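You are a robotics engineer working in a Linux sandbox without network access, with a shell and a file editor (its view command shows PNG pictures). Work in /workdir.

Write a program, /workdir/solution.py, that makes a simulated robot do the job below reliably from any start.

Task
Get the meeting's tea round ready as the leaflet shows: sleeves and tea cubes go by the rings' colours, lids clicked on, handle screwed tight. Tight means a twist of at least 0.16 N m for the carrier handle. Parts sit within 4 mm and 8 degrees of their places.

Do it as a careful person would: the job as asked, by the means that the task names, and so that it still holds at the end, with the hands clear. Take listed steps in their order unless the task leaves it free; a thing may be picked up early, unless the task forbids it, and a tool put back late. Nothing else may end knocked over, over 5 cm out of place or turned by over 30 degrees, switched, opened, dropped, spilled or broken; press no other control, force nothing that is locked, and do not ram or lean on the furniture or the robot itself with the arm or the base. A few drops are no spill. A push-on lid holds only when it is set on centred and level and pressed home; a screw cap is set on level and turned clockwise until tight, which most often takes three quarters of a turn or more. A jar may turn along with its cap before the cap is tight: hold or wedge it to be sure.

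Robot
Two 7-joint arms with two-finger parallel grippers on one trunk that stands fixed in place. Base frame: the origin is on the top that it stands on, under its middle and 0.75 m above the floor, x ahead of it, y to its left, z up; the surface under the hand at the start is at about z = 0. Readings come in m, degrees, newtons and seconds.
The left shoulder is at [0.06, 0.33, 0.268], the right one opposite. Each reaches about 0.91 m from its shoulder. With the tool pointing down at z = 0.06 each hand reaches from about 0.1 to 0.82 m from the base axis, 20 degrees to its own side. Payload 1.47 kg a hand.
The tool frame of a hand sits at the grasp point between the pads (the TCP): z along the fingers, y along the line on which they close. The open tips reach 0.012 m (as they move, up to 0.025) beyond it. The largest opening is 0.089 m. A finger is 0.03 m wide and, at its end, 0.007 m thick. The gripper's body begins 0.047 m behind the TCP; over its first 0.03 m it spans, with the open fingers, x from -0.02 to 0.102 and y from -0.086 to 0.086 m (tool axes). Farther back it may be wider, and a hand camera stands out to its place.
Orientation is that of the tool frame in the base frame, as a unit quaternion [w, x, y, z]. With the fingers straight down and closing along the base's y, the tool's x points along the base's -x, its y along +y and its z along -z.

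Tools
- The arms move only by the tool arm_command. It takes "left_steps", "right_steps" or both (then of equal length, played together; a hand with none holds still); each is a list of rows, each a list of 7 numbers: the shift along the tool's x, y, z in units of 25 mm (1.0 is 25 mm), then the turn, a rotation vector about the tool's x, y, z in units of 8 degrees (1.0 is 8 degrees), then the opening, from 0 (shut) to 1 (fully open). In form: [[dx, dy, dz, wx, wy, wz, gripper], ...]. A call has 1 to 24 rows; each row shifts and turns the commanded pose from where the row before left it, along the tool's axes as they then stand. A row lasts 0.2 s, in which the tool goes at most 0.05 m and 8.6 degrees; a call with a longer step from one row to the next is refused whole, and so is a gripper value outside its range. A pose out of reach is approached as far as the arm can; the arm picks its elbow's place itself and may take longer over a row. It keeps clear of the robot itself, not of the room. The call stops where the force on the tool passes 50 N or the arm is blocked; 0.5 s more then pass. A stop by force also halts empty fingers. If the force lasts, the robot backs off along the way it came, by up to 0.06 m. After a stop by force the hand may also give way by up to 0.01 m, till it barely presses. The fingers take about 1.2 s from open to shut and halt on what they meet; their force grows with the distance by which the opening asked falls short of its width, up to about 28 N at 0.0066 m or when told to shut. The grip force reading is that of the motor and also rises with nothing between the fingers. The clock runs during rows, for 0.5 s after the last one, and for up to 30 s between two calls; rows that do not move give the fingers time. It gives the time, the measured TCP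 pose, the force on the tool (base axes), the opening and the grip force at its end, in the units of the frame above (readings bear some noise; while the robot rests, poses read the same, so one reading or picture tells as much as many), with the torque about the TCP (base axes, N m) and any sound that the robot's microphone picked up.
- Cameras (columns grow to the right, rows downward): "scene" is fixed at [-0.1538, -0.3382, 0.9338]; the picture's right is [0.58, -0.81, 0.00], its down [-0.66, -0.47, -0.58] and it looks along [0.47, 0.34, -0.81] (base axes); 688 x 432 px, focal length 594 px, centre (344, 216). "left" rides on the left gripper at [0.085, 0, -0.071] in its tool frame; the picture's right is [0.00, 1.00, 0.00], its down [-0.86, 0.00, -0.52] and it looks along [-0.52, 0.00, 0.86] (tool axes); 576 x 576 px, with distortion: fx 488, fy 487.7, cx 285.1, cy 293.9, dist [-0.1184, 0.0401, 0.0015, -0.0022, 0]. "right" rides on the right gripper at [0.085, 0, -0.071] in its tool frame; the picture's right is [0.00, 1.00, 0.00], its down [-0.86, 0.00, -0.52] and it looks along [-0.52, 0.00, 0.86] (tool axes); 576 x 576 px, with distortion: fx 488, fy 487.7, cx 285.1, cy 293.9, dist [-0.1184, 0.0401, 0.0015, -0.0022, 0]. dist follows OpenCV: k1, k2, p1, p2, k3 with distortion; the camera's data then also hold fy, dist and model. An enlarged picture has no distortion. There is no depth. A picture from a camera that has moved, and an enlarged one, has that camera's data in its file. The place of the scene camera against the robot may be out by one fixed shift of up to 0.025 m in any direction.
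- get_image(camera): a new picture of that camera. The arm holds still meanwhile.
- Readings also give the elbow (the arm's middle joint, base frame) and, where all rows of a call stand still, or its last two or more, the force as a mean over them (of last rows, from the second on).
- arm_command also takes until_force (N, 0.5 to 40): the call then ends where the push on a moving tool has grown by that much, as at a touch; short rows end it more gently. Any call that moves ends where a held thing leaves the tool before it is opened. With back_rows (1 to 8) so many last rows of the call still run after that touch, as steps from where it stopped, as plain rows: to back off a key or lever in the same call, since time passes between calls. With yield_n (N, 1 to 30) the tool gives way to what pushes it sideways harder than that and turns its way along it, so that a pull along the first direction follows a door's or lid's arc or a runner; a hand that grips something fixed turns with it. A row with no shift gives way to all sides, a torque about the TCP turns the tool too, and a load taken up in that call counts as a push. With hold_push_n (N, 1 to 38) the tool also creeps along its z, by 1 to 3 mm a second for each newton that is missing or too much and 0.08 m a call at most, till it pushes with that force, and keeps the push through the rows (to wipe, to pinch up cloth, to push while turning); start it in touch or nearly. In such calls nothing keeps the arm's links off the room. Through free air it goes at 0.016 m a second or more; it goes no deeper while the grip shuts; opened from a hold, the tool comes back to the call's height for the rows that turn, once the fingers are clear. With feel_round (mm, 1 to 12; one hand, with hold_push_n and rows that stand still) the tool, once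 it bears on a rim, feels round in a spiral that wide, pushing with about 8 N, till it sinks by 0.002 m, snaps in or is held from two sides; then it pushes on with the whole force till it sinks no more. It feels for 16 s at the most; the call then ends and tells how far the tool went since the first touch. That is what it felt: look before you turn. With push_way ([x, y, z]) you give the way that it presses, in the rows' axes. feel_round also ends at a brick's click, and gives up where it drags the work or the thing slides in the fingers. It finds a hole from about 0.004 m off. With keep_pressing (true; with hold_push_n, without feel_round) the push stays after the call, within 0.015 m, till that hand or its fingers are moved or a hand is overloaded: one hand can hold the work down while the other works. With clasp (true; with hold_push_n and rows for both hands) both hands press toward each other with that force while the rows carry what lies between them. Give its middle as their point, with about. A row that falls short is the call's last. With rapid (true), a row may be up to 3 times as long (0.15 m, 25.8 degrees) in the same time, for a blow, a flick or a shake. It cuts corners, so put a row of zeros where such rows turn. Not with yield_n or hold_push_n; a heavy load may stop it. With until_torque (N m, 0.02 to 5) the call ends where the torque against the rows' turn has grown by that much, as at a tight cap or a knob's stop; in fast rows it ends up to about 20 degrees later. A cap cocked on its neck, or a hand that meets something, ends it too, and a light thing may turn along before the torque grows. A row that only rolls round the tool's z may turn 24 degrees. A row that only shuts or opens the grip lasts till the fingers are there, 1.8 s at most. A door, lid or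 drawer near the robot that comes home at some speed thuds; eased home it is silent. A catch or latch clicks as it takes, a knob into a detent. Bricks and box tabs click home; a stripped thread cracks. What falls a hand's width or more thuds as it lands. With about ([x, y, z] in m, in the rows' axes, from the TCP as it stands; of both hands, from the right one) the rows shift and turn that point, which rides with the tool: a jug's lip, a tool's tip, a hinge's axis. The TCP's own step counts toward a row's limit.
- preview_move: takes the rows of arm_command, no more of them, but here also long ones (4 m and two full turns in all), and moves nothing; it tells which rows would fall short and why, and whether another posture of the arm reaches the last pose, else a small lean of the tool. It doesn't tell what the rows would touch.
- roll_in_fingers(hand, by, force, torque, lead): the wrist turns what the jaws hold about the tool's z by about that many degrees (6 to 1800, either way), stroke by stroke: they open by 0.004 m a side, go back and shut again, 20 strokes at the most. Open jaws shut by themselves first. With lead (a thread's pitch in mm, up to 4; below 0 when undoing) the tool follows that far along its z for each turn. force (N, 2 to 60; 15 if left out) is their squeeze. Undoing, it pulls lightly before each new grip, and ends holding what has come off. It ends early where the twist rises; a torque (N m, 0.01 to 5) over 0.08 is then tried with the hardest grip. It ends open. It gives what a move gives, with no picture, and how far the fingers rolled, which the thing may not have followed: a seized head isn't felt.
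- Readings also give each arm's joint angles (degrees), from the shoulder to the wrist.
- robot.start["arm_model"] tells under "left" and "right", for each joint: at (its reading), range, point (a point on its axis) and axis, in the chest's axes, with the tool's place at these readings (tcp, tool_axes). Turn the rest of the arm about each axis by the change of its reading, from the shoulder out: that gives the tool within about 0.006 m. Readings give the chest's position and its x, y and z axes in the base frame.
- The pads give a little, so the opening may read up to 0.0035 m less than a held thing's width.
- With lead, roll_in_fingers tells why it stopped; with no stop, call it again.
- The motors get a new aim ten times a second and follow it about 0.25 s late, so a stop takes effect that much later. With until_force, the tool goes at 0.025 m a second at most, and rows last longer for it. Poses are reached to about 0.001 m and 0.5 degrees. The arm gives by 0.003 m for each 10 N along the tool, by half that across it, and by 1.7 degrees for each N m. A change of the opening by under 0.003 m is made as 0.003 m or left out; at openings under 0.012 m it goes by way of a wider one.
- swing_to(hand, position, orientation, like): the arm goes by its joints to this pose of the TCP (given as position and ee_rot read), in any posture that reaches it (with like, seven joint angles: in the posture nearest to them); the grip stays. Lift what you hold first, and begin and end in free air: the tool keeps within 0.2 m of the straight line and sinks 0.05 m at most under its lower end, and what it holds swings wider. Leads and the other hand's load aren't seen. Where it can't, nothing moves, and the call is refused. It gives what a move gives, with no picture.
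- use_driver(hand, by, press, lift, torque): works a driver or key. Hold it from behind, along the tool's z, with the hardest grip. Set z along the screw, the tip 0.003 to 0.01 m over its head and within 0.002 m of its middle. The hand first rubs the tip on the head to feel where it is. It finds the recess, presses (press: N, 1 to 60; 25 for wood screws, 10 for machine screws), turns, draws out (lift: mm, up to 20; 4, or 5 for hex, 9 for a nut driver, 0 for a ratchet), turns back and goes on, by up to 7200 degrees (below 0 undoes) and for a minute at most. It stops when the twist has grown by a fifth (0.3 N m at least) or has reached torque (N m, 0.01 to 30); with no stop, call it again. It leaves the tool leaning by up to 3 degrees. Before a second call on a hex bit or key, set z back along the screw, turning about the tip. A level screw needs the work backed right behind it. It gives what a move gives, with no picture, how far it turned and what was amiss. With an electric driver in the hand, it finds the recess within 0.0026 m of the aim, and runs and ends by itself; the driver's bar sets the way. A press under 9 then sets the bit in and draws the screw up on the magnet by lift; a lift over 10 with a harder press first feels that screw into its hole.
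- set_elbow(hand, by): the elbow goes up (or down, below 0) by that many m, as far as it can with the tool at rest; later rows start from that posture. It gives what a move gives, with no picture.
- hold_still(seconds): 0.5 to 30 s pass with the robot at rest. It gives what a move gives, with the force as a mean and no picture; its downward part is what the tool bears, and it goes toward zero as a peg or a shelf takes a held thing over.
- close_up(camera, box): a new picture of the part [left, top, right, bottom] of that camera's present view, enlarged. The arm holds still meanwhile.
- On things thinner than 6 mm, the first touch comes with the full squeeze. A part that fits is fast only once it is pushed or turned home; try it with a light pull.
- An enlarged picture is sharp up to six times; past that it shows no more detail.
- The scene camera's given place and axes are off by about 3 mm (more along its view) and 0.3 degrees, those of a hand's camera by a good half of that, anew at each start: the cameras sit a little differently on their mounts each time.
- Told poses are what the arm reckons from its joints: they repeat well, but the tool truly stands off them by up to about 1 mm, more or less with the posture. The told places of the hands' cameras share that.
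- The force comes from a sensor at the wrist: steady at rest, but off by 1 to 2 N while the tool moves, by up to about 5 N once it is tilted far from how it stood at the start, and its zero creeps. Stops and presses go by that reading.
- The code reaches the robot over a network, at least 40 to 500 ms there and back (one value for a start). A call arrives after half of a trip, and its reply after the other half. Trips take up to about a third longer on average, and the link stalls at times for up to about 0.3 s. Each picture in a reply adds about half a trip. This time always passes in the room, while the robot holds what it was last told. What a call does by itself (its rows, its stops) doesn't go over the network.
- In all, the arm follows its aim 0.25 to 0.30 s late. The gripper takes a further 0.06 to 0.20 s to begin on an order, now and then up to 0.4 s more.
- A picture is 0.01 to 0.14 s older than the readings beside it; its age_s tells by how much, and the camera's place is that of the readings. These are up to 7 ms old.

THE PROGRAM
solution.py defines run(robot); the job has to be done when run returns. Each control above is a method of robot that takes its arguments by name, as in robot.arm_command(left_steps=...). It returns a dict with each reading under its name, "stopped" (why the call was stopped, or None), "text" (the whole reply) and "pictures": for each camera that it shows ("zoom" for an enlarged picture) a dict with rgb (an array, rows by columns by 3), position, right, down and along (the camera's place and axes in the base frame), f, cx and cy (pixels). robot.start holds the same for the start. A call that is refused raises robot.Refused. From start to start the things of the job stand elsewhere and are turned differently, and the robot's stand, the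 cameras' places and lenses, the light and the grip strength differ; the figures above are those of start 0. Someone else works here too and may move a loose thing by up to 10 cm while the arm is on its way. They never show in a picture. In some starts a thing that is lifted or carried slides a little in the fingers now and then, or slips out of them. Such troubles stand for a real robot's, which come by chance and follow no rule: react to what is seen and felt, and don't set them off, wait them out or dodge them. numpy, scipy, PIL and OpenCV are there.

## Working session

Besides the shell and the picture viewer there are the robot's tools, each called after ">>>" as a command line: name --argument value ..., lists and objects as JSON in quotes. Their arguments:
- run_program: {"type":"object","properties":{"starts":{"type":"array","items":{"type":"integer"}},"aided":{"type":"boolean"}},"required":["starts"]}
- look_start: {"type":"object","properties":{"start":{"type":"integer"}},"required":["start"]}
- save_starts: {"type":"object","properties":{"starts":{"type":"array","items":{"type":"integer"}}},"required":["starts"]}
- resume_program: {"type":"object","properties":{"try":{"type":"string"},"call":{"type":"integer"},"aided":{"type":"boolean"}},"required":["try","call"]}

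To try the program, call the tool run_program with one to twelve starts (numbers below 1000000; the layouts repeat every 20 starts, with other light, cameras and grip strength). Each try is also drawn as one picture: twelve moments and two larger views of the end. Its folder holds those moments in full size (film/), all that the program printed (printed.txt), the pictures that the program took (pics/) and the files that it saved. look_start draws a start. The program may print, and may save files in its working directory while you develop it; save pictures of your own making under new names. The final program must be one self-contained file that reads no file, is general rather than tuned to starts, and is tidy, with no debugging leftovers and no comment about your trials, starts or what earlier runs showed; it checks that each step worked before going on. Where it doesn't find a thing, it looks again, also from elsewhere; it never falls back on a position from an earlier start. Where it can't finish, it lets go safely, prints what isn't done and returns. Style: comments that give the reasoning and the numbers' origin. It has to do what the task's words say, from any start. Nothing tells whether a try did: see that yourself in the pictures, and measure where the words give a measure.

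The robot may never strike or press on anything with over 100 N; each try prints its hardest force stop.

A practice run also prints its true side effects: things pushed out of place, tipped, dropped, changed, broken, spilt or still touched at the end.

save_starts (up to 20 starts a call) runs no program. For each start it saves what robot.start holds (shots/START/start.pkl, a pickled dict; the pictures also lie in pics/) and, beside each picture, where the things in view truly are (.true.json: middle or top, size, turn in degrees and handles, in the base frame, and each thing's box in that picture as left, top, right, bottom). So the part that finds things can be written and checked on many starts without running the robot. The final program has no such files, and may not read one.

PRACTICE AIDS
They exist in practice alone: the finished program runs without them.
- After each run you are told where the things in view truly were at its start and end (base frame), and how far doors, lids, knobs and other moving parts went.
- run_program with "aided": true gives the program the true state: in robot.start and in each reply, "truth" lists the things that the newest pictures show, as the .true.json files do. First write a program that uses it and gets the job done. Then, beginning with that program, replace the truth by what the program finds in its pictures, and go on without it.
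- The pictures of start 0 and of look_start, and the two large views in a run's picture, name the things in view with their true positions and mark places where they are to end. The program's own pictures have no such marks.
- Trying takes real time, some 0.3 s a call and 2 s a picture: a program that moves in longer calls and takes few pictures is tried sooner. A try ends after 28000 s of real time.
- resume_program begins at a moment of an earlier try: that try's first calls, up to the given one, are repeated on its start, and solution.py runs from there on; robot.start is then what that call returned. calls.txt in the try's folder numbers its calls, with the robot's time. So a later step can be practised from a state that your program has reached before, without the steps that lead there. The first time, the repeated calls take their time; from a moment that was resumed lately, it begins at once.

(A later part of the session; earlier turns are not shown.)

```bash
cd /workdir && cat src/d_find.py
```

```text
# ------------------------------------------------------------------------------- finding things

# Hue (from, to) and saturation (from, to), once the carrier's face has been made grey. The table
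# has the yellow things' hue but only 0.35 of saturation.
COLOURS = {"red": (-20, 11, 0.42, 1), "green": (90, 165, 0.2, 1), "blue": (200, 240, 0.36, 1),
           "yellow": (35, 60, 0.56, 1), "orange": (13, 28, 0.64, 1), "wood": (14, 33, 0.36, 0.68)}
RING_COLOURS = ("green", "blue", "red", "yellow")
SHAPES = {"sleeve": SLEEVE, "cup": CUP, "cube": CUBE, "lid": LID, "card": CARD, "handle": HANDLE}
# How far a thing's axis leans when it rests: standing, lying on its flank, or upside down.
RESTS = {"sleeve": (0, 83, 180), "cup": (0, 81.4, 180), "cube": (0,), "lid": (0, 180), "card": (0, 90),
         "handle": (0, 89)}


class Thing:
    def __init__(self, kind, colour):
        self.kind, self.colour, self.shape = kind, colour, SHAPES[kind]
        self.T = None           # where it was last seen
        self.lost = True        # it is not known to be there
        self.place = None       # the pose in the carrier's frame that it has been put into
        self.tries = []         # the tool's pose at each try to take it
        self.failures = 0
        self.missed = False     # it was sought everywhere in vain
        # Printed things are fitted by their colour's outline.
        self.tint = colour if kind in ("cube", "card") else None
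        self.outline = STANDING_CARD if kind == "card" else self.shape

    @property
    def name(self):
        return f"{self.colour} {self.kind}" if self.colour in RING_COLOURS else self.kind

    @property
    def middle(self):
        return apply(self.T, self.shape.middle)


def is_colour(rgb, colour):
    hsv = cv2.cvtColor(np.float32(rgb).reshape(1, -1, 3), cv2.COLOR_RGB2HSV)[0]
    low, high, pale, full = COLOURS[colour]
    match = ((hsv[:, 0] - low) % 360 <= high - low) & (hsv[:, 1] >= pale) & (hsv[:, 1] <= full) & (hsv[:, 2] > 14)
    return match.reshape(np.shape(rgb)[:-1])


def colours_at(view, points, others=()):
    seen = view.sees(points, others)
    return view.sample(view.rgb, view.project(points))[seen]


def edge_planes(view):
    """For every edge pixel: its ray, and the normal of the plane through the eye and that edge."""
    if "edges" not in view.layers:
        dx, dy = (cv2.Sobel(view.tone, cv2.CV_32F, *d, scale=1 / 8) for d in ((1, 0), (0, 1)))
        scale = 100 / CLEAR_EDGE
        rows, columns = np.nonzero(cv2.Canny(np.int16(dx * scale), np.int16(dy * scale), 70, 130, L2gradient=True))
        xx, xy, yy = (cv2.GaussianBlur((a * b).sum(2), (0, 0), 1.5)[rows, columns]
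                      for a, b in ((dx, dx), (dx, dy), (dy, dy)))
        across = 0.5 * np.arctan2(2 * xy, xx - yy)
        pixels = np.stack([columns, rows], 1).astype(float)
        rays = view.rays(pixels)
        planes = unit(np.cross(rays, view.rays(pixels + np.stack([-np.sin(across), np.cos(across)], 1))))
        view.layers["edges"] = pixels, rays, planes
    return view.layers["edges"]


def leaning(*angles):
    """Directions that lean from upright by these angles, about 10 degrees apart."""
    return [turn(Z, a) @ turn(Y, lean) @ Z for lean in angles
            for a in np.linspace(0, 360, max(1, int(36 * np.sin(np.radians(lean)))), endpoint=False)]


def find_circles(view, radius, height, normals, colour=None, count=12):
    """Centres and normals of circles of this radius whose centre lies at this height.

    Each edge pixel votes for the two centres from which such a circle would touch it.
    """
    pixels, rays, planes = edge_planes(view)
    keep = rays[:, 2] < -0.3
    if colour is not None:
        near = cv2.dilate(np.uint8(is_colour(view.rgb, colour)), np.ones((5, 5), np.uint8))
        keep &= near[pixels[:, 1].astype(int), pixels[:, 0].astype(int)] > 0
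    rays, planes = rays[keep], planes[keep]
    cell, size = 2 * MM, 500
    corner = view.eye[:2] - cell * size / 2
    layers = []
    for normal in normals:
        out = np.cross(unit(np.cross(normal, planes)), normal) * radius
        votes = np.zeros(size * size)
        for side in (-1, 1):
            reach = (height + side * out[:, 2] - view.eye[2]) / rays[:, 2]
            i, j = np.floor((view.eye[:2] + reach[:, None] * rays[:, :2] - side * out[:, :2] - corner) / cell).T
            inside = (i >= 0) & (i < size) & (j >= 0) & (j < size)
            votes += np.bincount((i * size + j)[inside].astype(int), reach[inside], size * size)
        layers.append(cv2.GaussianBlur(np.float32(votes).reshape(size, size), (0, 0), 0.8))
    best = np.max(layers, 0) / (view.focal[0] * 2 * np.pi * radius)
    peaks = np.argwhere((best == cv2.dilate(best, np.ones((11, 11), np.uint8))) & (best > 0.025))
    peaks = sorted(peaks, key=lambda p: -best[tuple(p)])[:count]
    return [(np.r_[corner + (p + 0.5) * cell, height], normals[int(np.argmax([v[tuple(p)] for v in layers]))])
            for p in peaks]


def find_blobs(view, colour, height, smallest, largest):
    """Middles of the patches of a colour whose area (mm2) fits, taken to lie at this height."""
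    mask = cv2.morphologyEx(np.uint8(is_colour(view.rgb, colour)), cv2.MORPH_OPEN, np.ones((2, 2), np.uint8))
    # Closing by 8 mm joins the halves of a face that its label parts.
    bridge = int(8 * MM * view.focal[0] / max(view.eye[2] - height, 0.08)) | 1
    mask = cv2.morphologyEx(mask, cv2.MORPH_CLOSE, cv2.getStructuringElement(cv2.MORPH_ELLIPSE, (bridge, bridge)))
    found = []
    for contour in cv2.findContours(mask, cv2.RETR_EXTERNAL, cv2.CHAIN_APPROX_SIMPLE)[0]:
        moments = cv2.moments(cv2.convexHull(contour))
        if moments["m00"] > 20:
            middle = view.at_height([moments["m10"] / moments["m00"], moments["m01"] / moments["m00"]], height)[0]
            if smallest < moments["m00"] * (view.pixel_size(middle) / MM) ** 2 < largest:
                found.append(middle)
    return found


def find_carrier(view):
    """The carrier's pose from its four rings; its slot is the darkest of the four sides."""
    rings = [c for c, _ in find_circles(view, CARRIER.RING[1], CARRIER_TOP, [Z])]
    pitch = length(CARRIER.WELLS[0] - CARRIER.WELLS[1])
    best, found = 0.6, None
    for a, b in itertools.permutations(rings, 2):
        if abs(length(a - b) - pitch) < 5 * MM:
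            R = turn(Z, heading(b - a))
            T = fit([view], CARRIER, pose((a + b) / 2 + R @ Y * pitch / 2, R), (20, 20, 10, 2, 2, 10), 5 * MM)
            share, count = support([view], CARRIER, T)
            if share > best and count > 300:
                best, found = share, T
    if found is None:
        return None

    def brightness(T):
        seen = colours_at(view, apply(T, CARRIER.SLOT + np.linspace(-0.02, 0.02, 9)[:, None] * Y))
        return seen.mean() if len(seen) else np.inf

    return min((pose([*found[:2, 3], CARRIER_TOP], turn(Z, heading(found[:3, 0]) + a)) for a in (0, 90, 180, 270)),
               key=brightness)


def white_balance(views, carrier):
    """Gains that make the carrier's face grey."""
    face = apply(carrier, circle(22 * MM, 0, 16)[0])
    grey = np.median(np.vstack([view.sample(view.raw, view.project(face)) for view in views]), 0)
    return grey.mean() / grey


def ring_colour(views, carrier, well):
    ring = apply(carrier, well + circle(np.mean(CARRIER.RING), 0, 24)[0])
    seen = np.vstack([colours_at(view, ring) for view in views])
    return max(RING_COLOURS, key=lambda colour: is_colour(seen, colour).sum())


def guesses(view, kind, colour):
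    """Places in the picture where such a thing may lie, each as a list of poses to try."""
    def hung(rim, circles):
        return [[pose(centre - rim * up, turn_onto(Z, up)) for up in (normal, Z)] for centre, normal in circles]

    if kind == "sleeve":
        return hung(28 * MM, find_circles(view, 29 * MM, 35 * MM, leaning(0, 10), colour, 4))
    if kind == "cup":
        return hung(CUP.bead[1], find_circles(view, CUP.bead[0], 64 * MM, leaning(0, 10, 20)))
    if kind == "lid":
        return hung(5 * MM, find_circles(view, 32.5 * MM, 12 * MM, leaning(0, 10), count=16))
    if kind == "cube":
        return [cube_poses(middle) for middle in find_blobs(view, colour, 18 * MM, 250, 1700)]
    if kind == "card":
        return [[pose(middle - 28 * MM * Z, turn(Z, a)) for a in range(0, 180, 15)]
                for middle in find_blobs(view, colour, 36 * MM, 100, 3500)]
    knob = 111 * MM
    lying = [[pose(middle - knob * (turn(Z, a) @ X), turn(Z, a) @ turn(Y, 90)) for a in range(0, 360, 4)]
             for middle in find_blobs(view, "wood", 20 * MM, 400, 2000)]
    return lying + [[pose(middle - knob * Z)] for middle in find_blobs(view, "wood", MAT_TOP + knob, 400, 2000)]


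def cube_poses(middle):
    """A cube lies flat, or askew on the mat's edge."""
    return [pose(middle, turn_onto(Z, up) @ turn(Z, a)) for up in [Z] + leaning(22)[::2] for a in (0, 30, 60)]


def looks_right(view, thing, T, others):
    """Whether the colours at the pose T are those of the thing. None where it isn't in sight."""
    def ring(radius, height):
        return colours_at(view, apply(T, circle(radius * MM, height * MM, 32)[0]), others)

    if thing.kind == "sleeve":
        rim = ring(29, 28)
        return is_colour(rim, thing.colour).mean() > 0.5 if len(rim) > 6 else None
    if thing.kind in ("cup", "lid"):
        rim, beside = (ring(29.9, 59.5), ring(36, 59.5)) if thing.kind == "cup" else (ring(28, 7), ring(38, 7))
        if min(len(rim), len(beside)) < 6:
            return None
        grey = np.median(np.ptp(rim, axis=1) / (rim.max(1) + 8)) < 0.3
        # In blue light the white rim outshines both the mat and the beige table.
        brighter = np.median(rim[:, 2]) / np.median(beside[:, 2])
        return grey and (brighter > 1.1 if thing.kind == "cup" else brighter < 1.35)
    if thing.kind == "handle":
        knob = colours_at(view, apply(T, np.linspace(104, 118, 8)[:, None] * MM * Z), others)
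        return is_colour(knob, "wood").mean() > 0.4 if len(knob) > 3 else None
    return True


def lowest(shape, T):
    return apply(T, shape.skin)[:, 2].min()


def judge(views, thing, T, others):
    """How well the pictures' edges bear out the thing at the pose T, from 0 to 1."""
    share, count = support(views, thing.outline, T, others, thing.tint)
    return share if count >= (20 if thing.tint else 70) else 0.0


def upright(thing, T):
    """The same pose told so that z points up, where the thing is alike either way."""
    if thing.kind != "cube":
        return T
    up = max((side * axis for axis in (X, Y, Z) for side in (-1, 1)), key=lambda axis: T[2, :3] @ axis)
    return T @ pose(R=turn_onto(Z, up))


def resting(thing, T):
    """The nearest pose in which the thing would rest on a level floor."""
    up = T[2, :3]
    side = X * np.sign(up[0]) if thing.kind == "card" else turn(Z, heading(up)) @ X
    ups = [np.cos(a) * Z + np.sin(a) * side for a in np.radians(RESTS[thing.kind])]
    return turned(T, turn_onto(T[:3, :3] @ max(ups, key=up.dot), Z), apply(T, thing.shape.middle))


def best_pose(views, thing, starts, others, reach=4 * MM, floors=(0, MAT_TOP)):
    """The best of the fits from these starts, with its score. A picture tells tilt and distance
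    poorly, so a pose in which the thing rests squarely on one of the floors wins a near tie."""
    def rough(T):
        clear = np.hstack([match_edges(v, thing.outline, T, reach / v.pixel_size(T[:3, 3]), colour=thing.tint)[3]
                           for v in views])
        return clear.sum() / max(len(clear), 40)

    def fitted(T, sink, rock):
        T = upright(thing, fit(views, thing.outline, T, (20, 20, sink, rock, rock, 30), reach, others, thing.tint))
        return judge(views, thing, T, others), T

    starts = sorted(starts, key=rough)[-6:] if len(starts) > 30 else starts
    score, T = max((fitted(T, 4, 15) for T in starts), key=lambda f: f[0])
    square = resting(thing, T)
    sight = apply(square, thing.shape.middle) - views[0].eye
    # A card stands only in its holder, on the mat, or in the slot.
    floors = floors[-1:] if thing.kind == "card" and tilt(square) < 45 else floors
    drop = min(np.array(floors) - lowest(thing.shape, square), key=abs)
    square_score, square = fitted(shifted(square, sight * drop / sight[2]), 0.2, 0.1)
    return (square_score, square) if square_score > score - 0.04 else (score, T)


def search(views, thing, others, allowed):
    """The poses of all such things that the pictures show where `allowed` says, the surest first."""
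    def weighed(views, starts, reach):
        """Wrong colours count against a fit, but can't outweigh edges that fit all round."""
        score, T = best_pose(views, thing, starts, others, reach)
        verdicts = [v for v in (looks_right(view, thing, T, others) for view in views) if v is not None]
        return score - 0.2 * (not verdicts or np.mean(verdicts) < 0.5), T

    found, tried = [], []
    for view in views:
        for starts in guesses(view, thing.kind, thing.colour):
            middle = np.mean([apply(T, thing.shape.middle) for T in starts], 0)
            if not allowed(middle) or any(length(middle - sure) < 20 * MM for sure in tried):
                continue
            score, T = weighed([view], starts, 4 * MM)
            showing = [v for v in views if v.sees(apply(T, thing.shape.middle)[None], others)[0]]
            if score > 0.35 and showing:
                score, T = weighed(showing, [T], 3 * MM)
                if score > 0.5 and -6 * MM < lowest(thing.shape, T) < MAT_TOP + 6 * MM:
                    found.append((score, T))
                    tried += [apply(T, thing.shape.middle)] * int(score > 0.8)
    kept = []
    for score, T in sorted(found, key=lambda f: -f[0]):
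        if all(length(apply(T, thing.shape.middle) - apply(other, thing.shape.middle)) > 35 * MM for _, other in kept):
            kept.append((score, T))
    return kept


def turned_to_mark(view, T):
    """A lid's pose with x toward its sip mark, a pale patch on 24 degrees of its top ring. None
    where a highlight drowns the mark: it is a fifth brighter at least, and nothing else is."""
    ring = apply(T, circle(23.2 * MM, 17 * MM, 120)[0])
    level = np.log(view.sample(view.rgb, view.project(ring)).mean(1) + 5)

    def step(side):
        return np.mean([np.roll(level, side * k) - np.roll(level, side * (k + 4)) for k in (1, 2, 3)], 0)

    paler = np.minimum(step(-1), step(1)) * view.sees(ring)
    return T @ pose(R=turn(Z, 3 * (np.argmax(paler) + 0.5))) if paler.max() > 0.2 else None
```

```bash
cd /workdir && cat src/e_hand.py src/f_bench.py
```

```text
# --------------------------------------------------------------------------------------- a hand

FULL_OPENING = 0.0888
DOWN = np.diag([1.0, -1.0, -1.0])       # the tool with its fingers down and its camera toward +x
CAMERA = np.array([85, 0, -71]) * MM    # in the tool frame; it looks 31 degrees toward the fingers


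def pointing(yaw, pitch=0.0):
    """The tool's axes with the camera on the side `yaw` and the fingers pitched toward that side."""
    return turn(Z, yaw) @ DOWN @ turn(Y, pitch)


class Slipped(Exception):
    """The thing that was held has left the fingers."""


class Hand:
    """One arm with its gripper and camera. `T`, `opening` and the rest are the latest readings."""

    def __init__(self, robot, side):
        self.robot, self.side, self.sign = robot, side, 1 if side == "left" else -1
        model = robot.start["arm_model"][side]
        chest = pose(robot.start["chest position"], np.array(robot.start["chest axes"]).T)
        self.rest_angles, self.ranges = np.array(model["at"]), np.array(model["range"])
        self.points, self.axes = apply(chest, model["point"]), unit(np.array(model["axis"]) @ chest[:3, :3].T)
        self.rest = chest @ pose(model["tcp"], Rotation.from_matrix(np.array(model["tool_axes"]).T).as_matrix())
        self.base = self.points[0] * (1, 1, 0)
        self.mount, self.gains = np.eye(4), np.ones(3)
        self.heard = ""             # the sounds since this was last cleared
        self.note(robot.start)
        self.asked, self.gripping = self.opening, False

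    def note(self, reply):
        w, *xyz = reply[f"{self.side}_ee_rot"]
        self.T = pose(reply[f"{self.side}_position"], Rotation.from_quat([*xyz, w]).as_matrix())
        self.opening = reply[f"{self.side}_width"]
        self.force = np.array(reply[f"{self.side}_force"])
        self.joints = np.array(reply[f"{self.side}_joint angles"])
        self.stop = reply.get("stopped") or ""
        self.heard += reply.get("heard") or ""
        return reply

    # Kinematics

    def forward(self, joints):
        """The tool's pose, and a point on each joint's axis with that axis."""
        moved, points, axes = np.eye(4), [], []
        for point, axis, angle in zip(self.points, self.axes, np.radians(joints - self.rest_angles)):
            points.append(apply(moved, point))
            axes.append(moved[:3, :3] @ axis)
            R = from_rotvec(axis * angle)
            moved = moved @ pose(point - R @ point, R)
        return moved @ self.rest, np.array(points), np.array(axes)

    def roll(self, T):
        """Which side the camera is on, counted from straight away from the arm's base. The last
        joint ends just short of +-180 degrees of it."""
        upright = turn_onto(T[:3, 2], -Z) @ T[:3, 0]
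        return wrap(heading(upright) - heading(T[:3, 3] - self.base))

    def posture(self, T, spare=4.0):
        """Joint angles, elbow up, that put the tool at T with degrees to spare; None if none do."""
        joints = np.array([-self.sign * heading(T[:3, 3] - self.base), 0, 0, 120, 0, 60, self.sign * self.roll(T)])
        low, high = self.ranges[:, 0] + spare, self.ranges[:, 1] - spare
        for _ in range(30):
            now, points, axes = self.forward(joints)
            # A quarter of a metre, about the hand's length, weighs turns against shifts.
            error = np.r_[T[:3, 3] - now[:3, 3], 0.25 * cv2.Rodrigues(T[:3, :3] @ now[:3, :3].T)[0][:, 0]]
            if length(error) < 1 * MM:
                return joints
            J = np.vstack([np.cross(axes, now[:3, 3] - points).T, 0.25 * axes.T])
            for _ in range(2):
                step = np.degrees(J.T @ np.linalg.solve(J @ J.T + 1e-4 * np.eye(6), error))
                J[:, ((joints <= low) & (step < 0)) | ((joints >= high) & (step > 0))] = 0
            joints = np.clip(joints + step * min(1, 25 / max(np.abs(step).max(), 1e-9)), low, high)
        return None

    def way(self, start, goal, pace=0.04):
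        """Poses from start to goal, each a row apart: straight, but bent round the arm's own base,
        and rolling the way that keeps the last joint in its range."""
        ends = start, goal
        leans = [rotvec(turn_onto(-Z, T[:3, 2])) for T in ends]
        rolls = [self.roll(T) for T in ends]
        nearest = min(0.24, *(length((T[:3, 3] - self.base)[:2]) for T in ends))

        def at(share):
            p = start[:3, 3] + share * (goal[:3, 3] - start[:3, 3]) - self.base
            p[:2] *= max(1, nearest / length(p[:2]))
            yaw = heading(p) + rolls[0] + share * (rolls[1] - rolls[0])
            return pose(self.base + p, from_rotvec(leans[0] + share * (leans[1] - leans[0])) @ pointing(yaw))

        count = 1
        while True:
            poses = [at(k / count) for k in range(count + 1)]
            steps = [inverse(a) @ b for a, b in zip(poses, poses[1:])]
            longest = max(max(length(s[:3, 3]) / pace, np.degrees(length(rotvec(s[:3, :3]))) / 8.2) for s in steps)
            if longest <= 1:
                return poses[1:]
            count = max(count + 1, int(count * longest))

    # Moves

    def rows(self, poses):
        steps = [inverse(a) @ b for a, b in zip([self.T] + poses, poses)]
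        return [[*map(float, step[:3, 3] / (25 * MM)), *map(float, np.degrees(rotvec(step[:3, :3])) / 8),
                 float(np.clip(self.asked / FULL_OPENING, 0, 1))] for step in steps]

    def command(self, poses, **options):
        """Run through the poses. A grip asks for 4 mm less than the thing's width at least, so
        fingers that come within 1.5 mm of what was asked hold nothing."""
        self.note(self.robot.arm_command(**{f"{self.side}_steps": self.rows(poses)}, **options))
        if self.gripping and self.opening < self.asked + 1.5 * MM:
            self.gripping = False
            raise Slipped

    def can_follow(self, goals):
        """Whether the arm can go through these goals from where it is, by its own reckoning."""
        poses = []
        for start, goal in zip([self.T] + goals, goals):
            poses += self.way(start, goal)[::-1][::4][:5][::-1]
        return "every row is in reach" in self.robot.preview_move(**{f"{self.side}_steps": self.rows(poses[:24])})["text"]

    def move(self, goal, pace=0.04, **options):
        """Go to the goal; False if a touch or a block stopped the hand on the way."""
        for _ in range(12):
            poses = self.way(self.T, goal, pace)
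            self.command(poses[:24], **options)
            if "left the tool" in self.stop:
                self.command(2 * [self.T])      # the fingers get the time to show whether that is so
            elif self.stop or len(poses) <= 24:
                return not self.stop
        return False

    def feel(self, goal, force, pace=0.002):
        """Go toward the goal till the hand touches something, by default at 10 mm a second. The
        force reads up to 2 N off while it moves, so a touch has to stop it twice at one place."""
        stopped_at = np.full(3, np.inf)
        for _ in range(6):
            if self.move(goal, pace, until_force=force) or length(self.T[:3, 3] - stopped_at) < 1.5 * MM:
                return
            stopped_at, pace = self.T[:3, 3], min(pace, 0.002)

    def settle(self, goal):
        """Go to the goal, then trim off the millimetre by which a move may miss."""
        for _ in range(4):
            self.command(self.way(self.T, goal)[:22] + 2 * [goal])
            miss = inverse(self.T) @ goal
            if length(miss[:3, 3]) < 0.35 * MM and np.degrees(length(rotvec(miss[:3, :3]))) < 0.3:
                return

    def press(self, force, **options):
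        """Push along the fingers for a good second."""
        self.command(6 * [self.T], hold_push_n=force, **options)

    def set_opening(self, opening, gripping=False):
        self.asked, self.gripping = opening, False
        self.command(2 * [self.T])
        if self.stop:
            self.command(2 * [self.T])
        self.gripping = gripping

    def screw(self, by, torque=None):
        """Roll what the jaws hold down an M8 thread, or up it; gives the degrees rolled."""
        limit = {} if torque is None else {"torque": torque}
        self.gripping = False
        try:
            reply = self.robot.roll_in_fingers(hand=self.side, by=by, force=25, lead=1.25 * np.sign(by), **limit)
            return abs(self.note(reply)["fingers rolled"])
        except self.robot.Refused:
            self.rest_a_moment()
            return 0

    def rest_a_moment(self):
        self.note(self.robot.hold_still(seconds=0.5))

    def swing(self, T):
        """Go to T by the joints, into the usual posture; False if the arm can't. Only high up in free air."""
        x, y, z, w = map(float, Rotation.from_matrix(T[:3, :3]).as_quat())
        joints = self.posture(T)
        like = {} if joints is None else {"like": joints.tolist()}
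        try:
            self.note(self.robot.swing_to(hand=self.side, position=T[:3, 3].tolist(), orientation=[w, x, y, z], **like))
        except self.robot.Refused:
            return False
        return True

    def look(self):
        """A picture, taken once the arm has come to rest."""
        self.rest_a_moment()
        picture = self.robot.get_image(camera=self.side)["pictures"][self.side]
        return View(picture, self.T, self.opening, self.mount, self.gains)


# ------------------------------------------------------------------------------------ the bench

class Unfinished(Exception):
    """The job can't be carried on."""


class Blocked(Exception):
    """A hand was stopped where its way should have been free."""


# In the carrier's frame as first found: the leaflet, whose foot stands 135 mm behind the stud and
# which leans back by 29 degrees, and free spots on the mat. In the base frame: the trunk's foot.
LEAFLET = Block((0, -215, 0), (4, 215, 320)), pose((0.135, 0, -CARRIER_TOP), turn(Y, 29))
MAT_SPOTS = [(x, side * y, MAT_TOP - CARRIER_TOP) for x in (-0.11, -0.04, 0.03) for y in (0.19, 0.26, 0.33)
             for side in (-1, 1)]
TRUNK = [(part, np.eye(4)) for part in (Round([(52, 0), (52, 48), (0, 48)], creases=[], walls=[]),
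                                        Block((0, -28, 48), (70, 28, 105)), Block((0, -22, 105), (18, 22, 280)))]

# Where a camera is held to look straight down: x, y out from the carrier to the hand's side, and
# the height. From 0.44 m it takes in 0.5 m across. The first four cover the hand's half.
LOOKOUTS = [(0.40, 0.12, 0.44), (0.42, 0.34, 0.44), (0.24, 0.32, 0.44), (0.20, 0.08, 0.44),
            (0.36, -0.03, 0.37), (0.31, 0.22, 0.37), (0.33, 0.46, 0.40), (0.20, -0.04, 0.40), (0.22, 0.50, 0.44)]

# Pictures bear out a thing that is there by 0.6 or more, and an empty place by 0.35 or less.
SEEN, GONE = 0.5, 0.35


class Bench:
    """What is known of the table, the ways to bring that up to date, and safe travel over it."""

    def __init__(self, robot):
        self.hands = [Hand(robot, "left"), Hand(robot, "right")]
        self.working = set(self.hands)      # the hands that are over the table
        self.carrier = self.home = None     # the carrier's pose now, and as first found
        self.fixtures = list(TRUNK)
        self.held = None
        self.things = ([Thing("cup", None) for _ in range(4)] + [Thing("sleeve", c) for c in RING_COLOURS]
                       + [Thing("card", "orange"), Thing("handle", None)]
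                       + [Thing("cube", c) for c in RING_COLOURS] + [Thing("lid", None) for _ in range(4)])

    def bodies(self, *but):
        """All that stands on the table, as (shape, pose)."""
        standing = [t for t in self.things if not t.lost and t is not self.held and t not in but]
        return [(CARRIER, self.carrier)] + self.fixtures + [(t.shape, t.T) for t in standing]

    def occluders(self, *but):
        return [(shape, T) for shape, T in self.bodies(*but) if shape is not HOLDER]

    def cloud(self, *but):
        return np.vstack([apply(T, shape.skin) for shape, T in self.bodies(*but)])

    def follow_carrier(self, view, thing):
        """The carrier is loose: take its pose anew from a picture, with this thing in front of it."""
        others = self.occluders(thing)[1:] + [(thing.shape, thing.T)]
        T = fit([view], CARRIER, self.carrier, (2, 2, 0.1, 0.1, 0.1, 1), 3 * MM, others)
        if support([view], CARRIER, T, others)[0] > GONE:
            T = pose([*T[:2, 3], CARRIER_TOP], turn(Z, heading(T[:3, 0])))
            for placed in self.things:
                if placed.place is not None:
                    placed.T = T @ inverse(self.carrier) @ placed.T
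            self.carrier = T

    # Travel

    def use(self, hand):
        """Only one hand works at a time. The other waits high up beside its own shoulder."""
        for other in self.working - {hand}:
            self.rise(other)
            aside = pose((0.25, other.sign * 0.58, 0.32), pointing(other.sign * 20))
            if not other.swing(aside):
                other.move(aside)
        self.working = {hand} - {None}

    def rise(self, hand):
        """Straight up to where a swing, which may sink by 0.05 m, clears the standing handle."""
        if hand.T[2, 3] < 0.28:
            hand.move(shifted(hand.T, (0.3 - hand.T[2, 3]) * Z))

    def route(self, hand, start, goal, opening, load=None, but=()):
        """Goals that lead up, across and down, with 18 mm of air under the hand and its load
        (points in the tool frame) and about as much beside them."""
        def cells(points):
            return tuple(np.clip(points[:, :2] / (6 * MM) + 170, 0, 339).astype(int).T)

        heights = np.full((340, 340), MAT_TOP, np.float32)
        cloud = self.cloud(*but)
        np.maximum.at(heights, cells(cloud), cloud[:, 2])
        heights = cv2.dilate(heights, np.ones((5, 5), np.uint8))
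        points = np.vstack([Block(low / MM, high / MM).skin for low, high in gripper_boxes(opening)[[0, 1, 4, 5, 10, 12]]]
                           + ([] if load is None else [load]))
        needed = 0
        for T in [start] + hand.way(start, goal, 0.015):
            world = apply(T, points)
            under = heights[cells(world)]
            needed = max(needed, T[2, 3] + (under + 18 * MM - world[:, 2]).max())
        up, down = ([shifted(T, (needed - T[2, 3]) * Z)] * int(needed > T[2, 3] + 2 * MM) for T in (start, goal))
        return up + down + [goal]

    def travel(self, hand, goal, load=None):
        self.use(hand)
        for leg in self.route(hand, hand.T, goal, max(hand.asked, hand.opening), load):
            if not hand.move(leg):
                raise Blocked(f"the {hand.side} hand was stopped on its way ({hand.stop})")

    # Looking

    def look_down(self, hand, x, y, height):
        """A picture straight down from a lookout; None if the arm can't get there."""
        self.use(hand)
        self.rise(hand)
        if hand.asked < FULL_OPENING:
            hand.set_opening(FULL_OPENING)      # so that the fingers hide the least
        middle = 0 if self.home is None else self.home[1, 3]
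        R = pointing(-hand.sign * 90, 31)
        there = hand.swing(pose(np.array([x, middle + hand.sign * y, height]) - R @ CAMERA, R))
        return hand.look() if there else None

    def find_carrier(self, hands):
        for lookout, hand in itertools.product(LOOKOUTS, hands):
            view = self.look_down(hand, *lookout)
            found = view and find_carrier(view)
            if found is not None:
                return found
        raise Unfinished("the carrier was not found")

    def calibrate(self, hand):
        """Look at the carrier from four sides, for the camera's mount and colour cast. Gives the
        rings' colours, or None if the pictures don't agree on them or on where the carrier is."""
        self.use(hand)
        views = []
        for roll in (-130, -45, 45, 130):
            R = pointing(heading(self.carrier[:3, 3] - hand.base) + hand.sign * roll)
            if hand.swing(pose(self.carrier[:3, 3] * (1, 1, 0) + 0.03 * R[:, 0] + 0.21 * Z, R)):
                views.append(hand.look())
        if len(views) < 3:
            return None
        mount, carrier = calibrate(views, self.carrier)
        gains = white_balance(views, carrier)
        for view in views:
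            view.adjust(mount, gains)
        rings = [ring_colour(views, carrier, well) for well in CARRIER.WELLS]
        if set(rings) != set(RING_COLOURS) or min(support([view], CARRIER, carrier)[0] for view in views) < SEEN:
            return None
        hand.mount, hand.gains, self.carrier = mount, gains, carrier
        return rings

    def survey(self):
        """Find the carrier, calibrate both cameras on it and find the parts. Gives the rings' colours."""
        self.carrier = self.home = self.find_carrier(self.hands)
        self.fixtures.append((LEAFLET[0], self.home @ LEAFLET[1]))
        views = []
        for hand in self.hands:
            rings = self.calibrate(hand)
            if rings is None:
                self.carrier = self.find_carrier([hand])
                rings = self.calibrate(hand)
            if rings is None:
                raise Unfinished("the carrier's rings were not made out")
            views += [self.look_down(hand, *lookout) for lookout in LOOKOUTS[:4]]
        self.search([view for view in views if view])
        return rings

    def search(self, views):
        """Look for all the lost things in these pictures."""
        for name in dict.fromkeys(t.name for t in self.things if t.lost):
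            lost = [t for t in self.things if t.lost and t.name == name]
            # Two things can't share a place: none lies nearer to a middle than the thing's own flank.
            room = {"lid": 20, "cup": 15, "sleeve": 15}.get(lost[0].kind, 4) * MM
            cloud = np.vstack([apply(T, shape.skin) for shape, T in self.occluders()])

            def allowed(point):
                x, y, _ = apply(inverse(self.home), point)
                return point[0] > 0.03 and x < 0.14 and abs(y) < 0.56 and np.hypot(*(cloud - point)[:, :2].T).min() > room

            for thing, (_, T) in zip(lost, search(views, lost[0], self.occluders(), allowed)):
                thing.T, thing.lost = T, False
                if thing.kind == "card" and tilt(T) < 20 and not thing.tries:
                    self.fixtures = [fixture for fixture in self.fixtures if fixture[0] is not HOLDER]
                    self.fixtures.append((HOLDER, pose(T[:3, 3] * (1, 1, 0) + MAT_TOP * Z, turn(Z, heading(T[:3, 0])))))

    def find(self, thing):
        """Look for a lost thing from one lookout after another, starting near where it last was."""
        last = self.carrier[:3, 3] if thing.T is None else thing.middle

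        def distance(hand, x, y, _):
            return length(last[:2] - (x, self.home[1, 3] + hand.sign * y))

        views = []
        for spot in sorted(((hand, *lookout) for hand in self.hands for lookout in LOOKOUTS), key=lambda s: distance(*s)):
            view = self.look_down(*spot)
            if view:
                views = [view] + views[:1]
                self.review(view)
                self.search(views)
                if not thing.lost:
                    return True
        return False

    def review(self, view, *but):
        """Mark the loose things as lost that this picture should show well and doesn't."""
        for thing in self.things:
            if thing.lost or thing.place is not None or thing is self.held or thing in but:
                continue
            others = self.occluders(thing)
            if view.sees(apply(thing.T, thing.shape.skin), others).mean() > 0.97:
                if judge([view], thing, thing.T, others) < SEEN:
                    thing.lost = best_pose([view], thing, nearby(thing), others, 6 * MM)[0] < GONE

    def inspect(self, view, thing, starts, reach=6 * MM, floors=(0, MAT_TOP)):
        """Take the thing's pose from a close picture. If it isn't there, False; it is then lost,
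        unless the picture shows where it has been moved to."""
        score, T = best_pose([view], thing, starts, self.occluders(thing), reach, floors)
        thing.lost = score < SEEN
        if thing.lost:
            self.search([view])
            return False
        thing.T = T
        return True


def nearby(thing):
    """Poses from which to fit a thing that was seen from afar: its tilt may be well off."""
    if thing.kind == "cube":
        return [thing.T] + cube_poses(thing.middle)
    if tilt(thing.T) > 40:
        return [thing.T]
    level = levelled(thing.T, thing.middle)
    return [thing.T, level] + [turned(level, turn_onto(Z, up), thing.middle) for up in leaning(10)]
```

```bash
cd /workdir && cat src/g_plan.py
```

```text
# -------------------------------------------------------------------------------- choosing a grip

class Grip:
    """How a kind of thing is taken, in mm: its width between the pads, the opening asked for, the
    height on it at which the pads meet it and how far the finger tips reach past that. A thing
    that is pinched by its wall has that wall's radius, and the slant that it takes between the pads."""

    def __init__(self, width, squeeze, height, depth, wall=0, slant=0):
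        self.width, self.squeeze, self.height, self.depth = width * MM, squeeze * MM, height * MM, depth * MM
        self.wall, self.slant = wall * MM, slant


# Sleeves and cups dent when squeezed across, so they are pinched by the wall. The tips stay clear
# of the carrier's face (sleeve) and of the sleeve (cup). A cube hangs low in the fingers, to have
# less far to fall. On a lid the tips end a millimetre over its flange, so that they bear on it,
# right over the cup's rim, when it is pressed on.
GRIPS = {"sleeve": Grip(6, 0, 28, 15, wall=27.4, slant=7), "cup": Grip(7, 0, 60, 12, wall=27.3, slant=10.5),
         "cube": Grip(24, 19, 12, 7), "lid": Grip(52, 46, 17, 9), "card": Grip(4, 0, 46, 18),
         "handle": Grip(32, 0, 111, 8)}
SHAFT_GRIPS = [Grip(18, 0, height, 8) for height in (55, 40, 66, 76)]

HOVER = 70 * MM     # from this far back along the fingers the camera has the thing in its middle


class Plan:
    """A hand, its tool's pose in the thing's frame, how wide it comes, and where the thing goes."""

    def __init__(self, hand, grip, hold):
        self.hand, self.grip, self.hold = hand, grip, hold
        self.opening = self.goal = None

    def load(self, thing):
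        """Points on the held thing, in the tool frame."""
        return apply(inverse(self.hold), thing.shape.skin)


def holds(thing, steepest):
    """Ways to hold the thing, as (grip, tool pose in its frame, cost), with the fingers pitched
    against its axis by `steepest` degrees at most."""
    lying = tilt(thing.T) > 45
    grips = SHAFT_GRIPS if thing.kind == "handle" and lying else [GRIPS[thing.kind]]
    # Counted from the side from which the pads close along a level line.
    first = heading(thing.T[2, :3])
    around = np.add.outer((0, 180), (0, -12, 12, -22, 22)).ravel() if lying else np.arange(0, 360, 15)
    sides = {"cube": (0, 90, 180, 270), "card": (90, 270)}.get(thing.kind, first + around)
    pitches = [p for p in ((30, 38, 45, 52, 60, 75, 90, 105) if lying else (0, 12, 20, 30)) if p <= steepest]
    for (rank, grip), side, pitch, share in itertools.product(enumerate(grips), sides, pitches, (1, 0.6, 0.3)):
        for forward, wall in itertools.product({-pitch, pitch}, (-1, 1) if grip.wall else (0,)):
            if share == 1 or pitch > 0:
                met = pose(grip.height * Z, pointing(side)) @ pose(wall * grip.wall * Y, turn(X, wall * grip.slant))
                back = tip_reach(grip.width) - share * grip.depth
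                yield grip, met @ pose(R=turn(Y, forward)) @ pose(-back * Z), 0.5 * rank + 3 * (1 - share) + pitch / 30


def strain(hand, T):
    """How awkward a tool pose is for the arm; infinite where it is plainly out of reach. The
    wrist, 0.25 m behind the TCP, works between 0.17 and 0.7 m from the arm's base, and the robot
    keeps it 0.18 m from the other arm's."""
    lean, roll = angle_between(T[:3, 2], -Z), abs(hand.roll(T))
    wrist = T[:3, 3] - 0.25 * T[:3, 2]
    out, across = length((wrist - hand.base)[:2]), length((wrist - hand.base * (1, -1, 1))[:2])
    if lean > 65 or roll > 155 or not 0.17 < out < 0.70 or across < 0.18:
        return np.inf
    return lean / 12 + (roll / 130) ** 2 + max(0, 0.22 - min(out, across)) / 0.03 + max(0, out - 0.5) / 0.15


def swept(opening):
    """The gripper's boxes, drawn out along the way by which it comes and goes."""
    return gripper_boxes(opening) - np.array([HOVER * Z, 0 * Z])


def crowding(T, grip, opening, cloud, floor):
    """How close the hand at T comes to other things; infinite where it would touch them or the floor."""
    heights = apply(T, corners(gripper_boxes(grip.width)))[:, 2]
    room = gap(swept(opening), apply(inverse(T), cloud))
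    if room < 1.5 * MM or heights[:32].min() < floor + 2 * MM or heights[32:].min() < MAT_TOP + 8 * MM:
        return np.inf
    return max(0, 12 - room / MM) ** 2 / 20


def arm_is_clear(hand, T, cloud):
    """Whether the arm has a posture for T that keeps elbow and wrist, 50 mm thick, off everything."""
    joints = hand.posture(T)
    if joints is None:
        return False
    return all(p[2] > 0.12 and np.linalg.norm(cloud - p, axis=1).min() > 0.075 for p in hand.forward(joints)[1][3:])


def choose(bench, thing, goals, steepest, receivers=()):
    """The easiest plan that takes the thing from where it is to one of the goals; None if none does.

    receivers: what the thing is put into, which the fingers come close to in any case.
    """
    cloud, goal_cloud = bench.cloud(thing), bench.cloud(thing, *receivers)
    floor = np.clip(lowest(thing.shape, thing.T), 0, MAT_TOP)
    known = {}

    def reaching(plan):
        hand, T = plan.hand, thing.T @ plan.hold
        tried = sum(angle_between(S[:3, 1], T[:3, 1]) % 160 < 20 for S in thing.tries)
        return strain(hand, T) + abs(hand.roll(T) - hand.roll(hand.T)) / 400 + 0.6 * (hand not in bench.working) + tried

    def taking(plan):
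        """The pads must be the first to touch. They come with 7 mm of air on either side of the
        thing, or 4 where neighbours are in the way."""
        grip, own = plan.grip, plan.load(thing)
        cost, plan.opening = min((crowding(thing.T @ plan.hold, grip, grip.width + air, cloud, floor) + extra, grip.width + air)
                                 for air, extra in ((14 * MM, 0), (8 * MM, 1.5)))
        clear = min(gap(gripper_boxes(grip.width + 4 * MM), own), gap(swept(plan.opening), own)) > 0.3 * MM
        return cost if clear else np.inf

    def at_goal(plan, goal):
        hand, T = plan.hand, goal @ plan.hold
        key = hand.side, np.round(T * 40).astype(int).tobytes()
        if key not in known:
            known[key] = strain(hand, T)
            if known[key] < np.inf:
                known[key] += crowding(T, plan.grip, plan.grip.width + 10 * MM, goal_cloud, MAT_TOP)
        return known[key] + abs(hand.roll(T) - hand.roll(thing.T @ plan.hold)) / 400

    def setting_down(plan):
        costs = [at_goal(plan, goal) for goal in goals]
        plan.goal = goals[int(np.argmin(costs))]
        return min(costs)

    def feasible(plan):
        hand, grasp, release = plan.hand, thing.T @ plan.hold, plan.goal @ plan.hold
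        if not (arm_is_clear(hand, grasp, cloud) and arm_is_clear(hand, release, cloud)):
            return False
        bench.use(hand)
        return hand.can_follow([grasp @ pose(-HOVER * Z), grasp, shifted(grasp, 0.08 * Z), shifted(release, 0.05 * Z), release])

    # The costs are added stage by stage, always for the plan that is cheapest so far, which
    # spares most plans the slow stages. One that proves infeasible puts its like further back.
    stages = [reaching, taking, setting_down]
    ways = list(itertools.product(holds(thing, steepest), bench.hands))
    plans = [Plan(hand, grip, hold) for (grip, hold, _), hand in ways]
    costs, stage, refusals = np.array([cost for (_, _, cost), _ in ways]), np.zeros(len(plans), int), 0
    while costs.min(initial=np.inf) < np.inf and refusals < 40:
        k = int(np.argmin(costs))
        if stage[k] < len(stages):
            costs[k] += stages[stage[k]](plans[k])
            stage[k] += 1
        elif feasible(plans[k]):
            return plans[k]
        else:
            costs += [0.5 * (p.hand is plans[k].hand and p.hold[:3, 2] @ plans[k].hold[:3, 2] > 0.97) for p in plans]
            costs[k] = np.inf
            refusals += 1
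    return None
```

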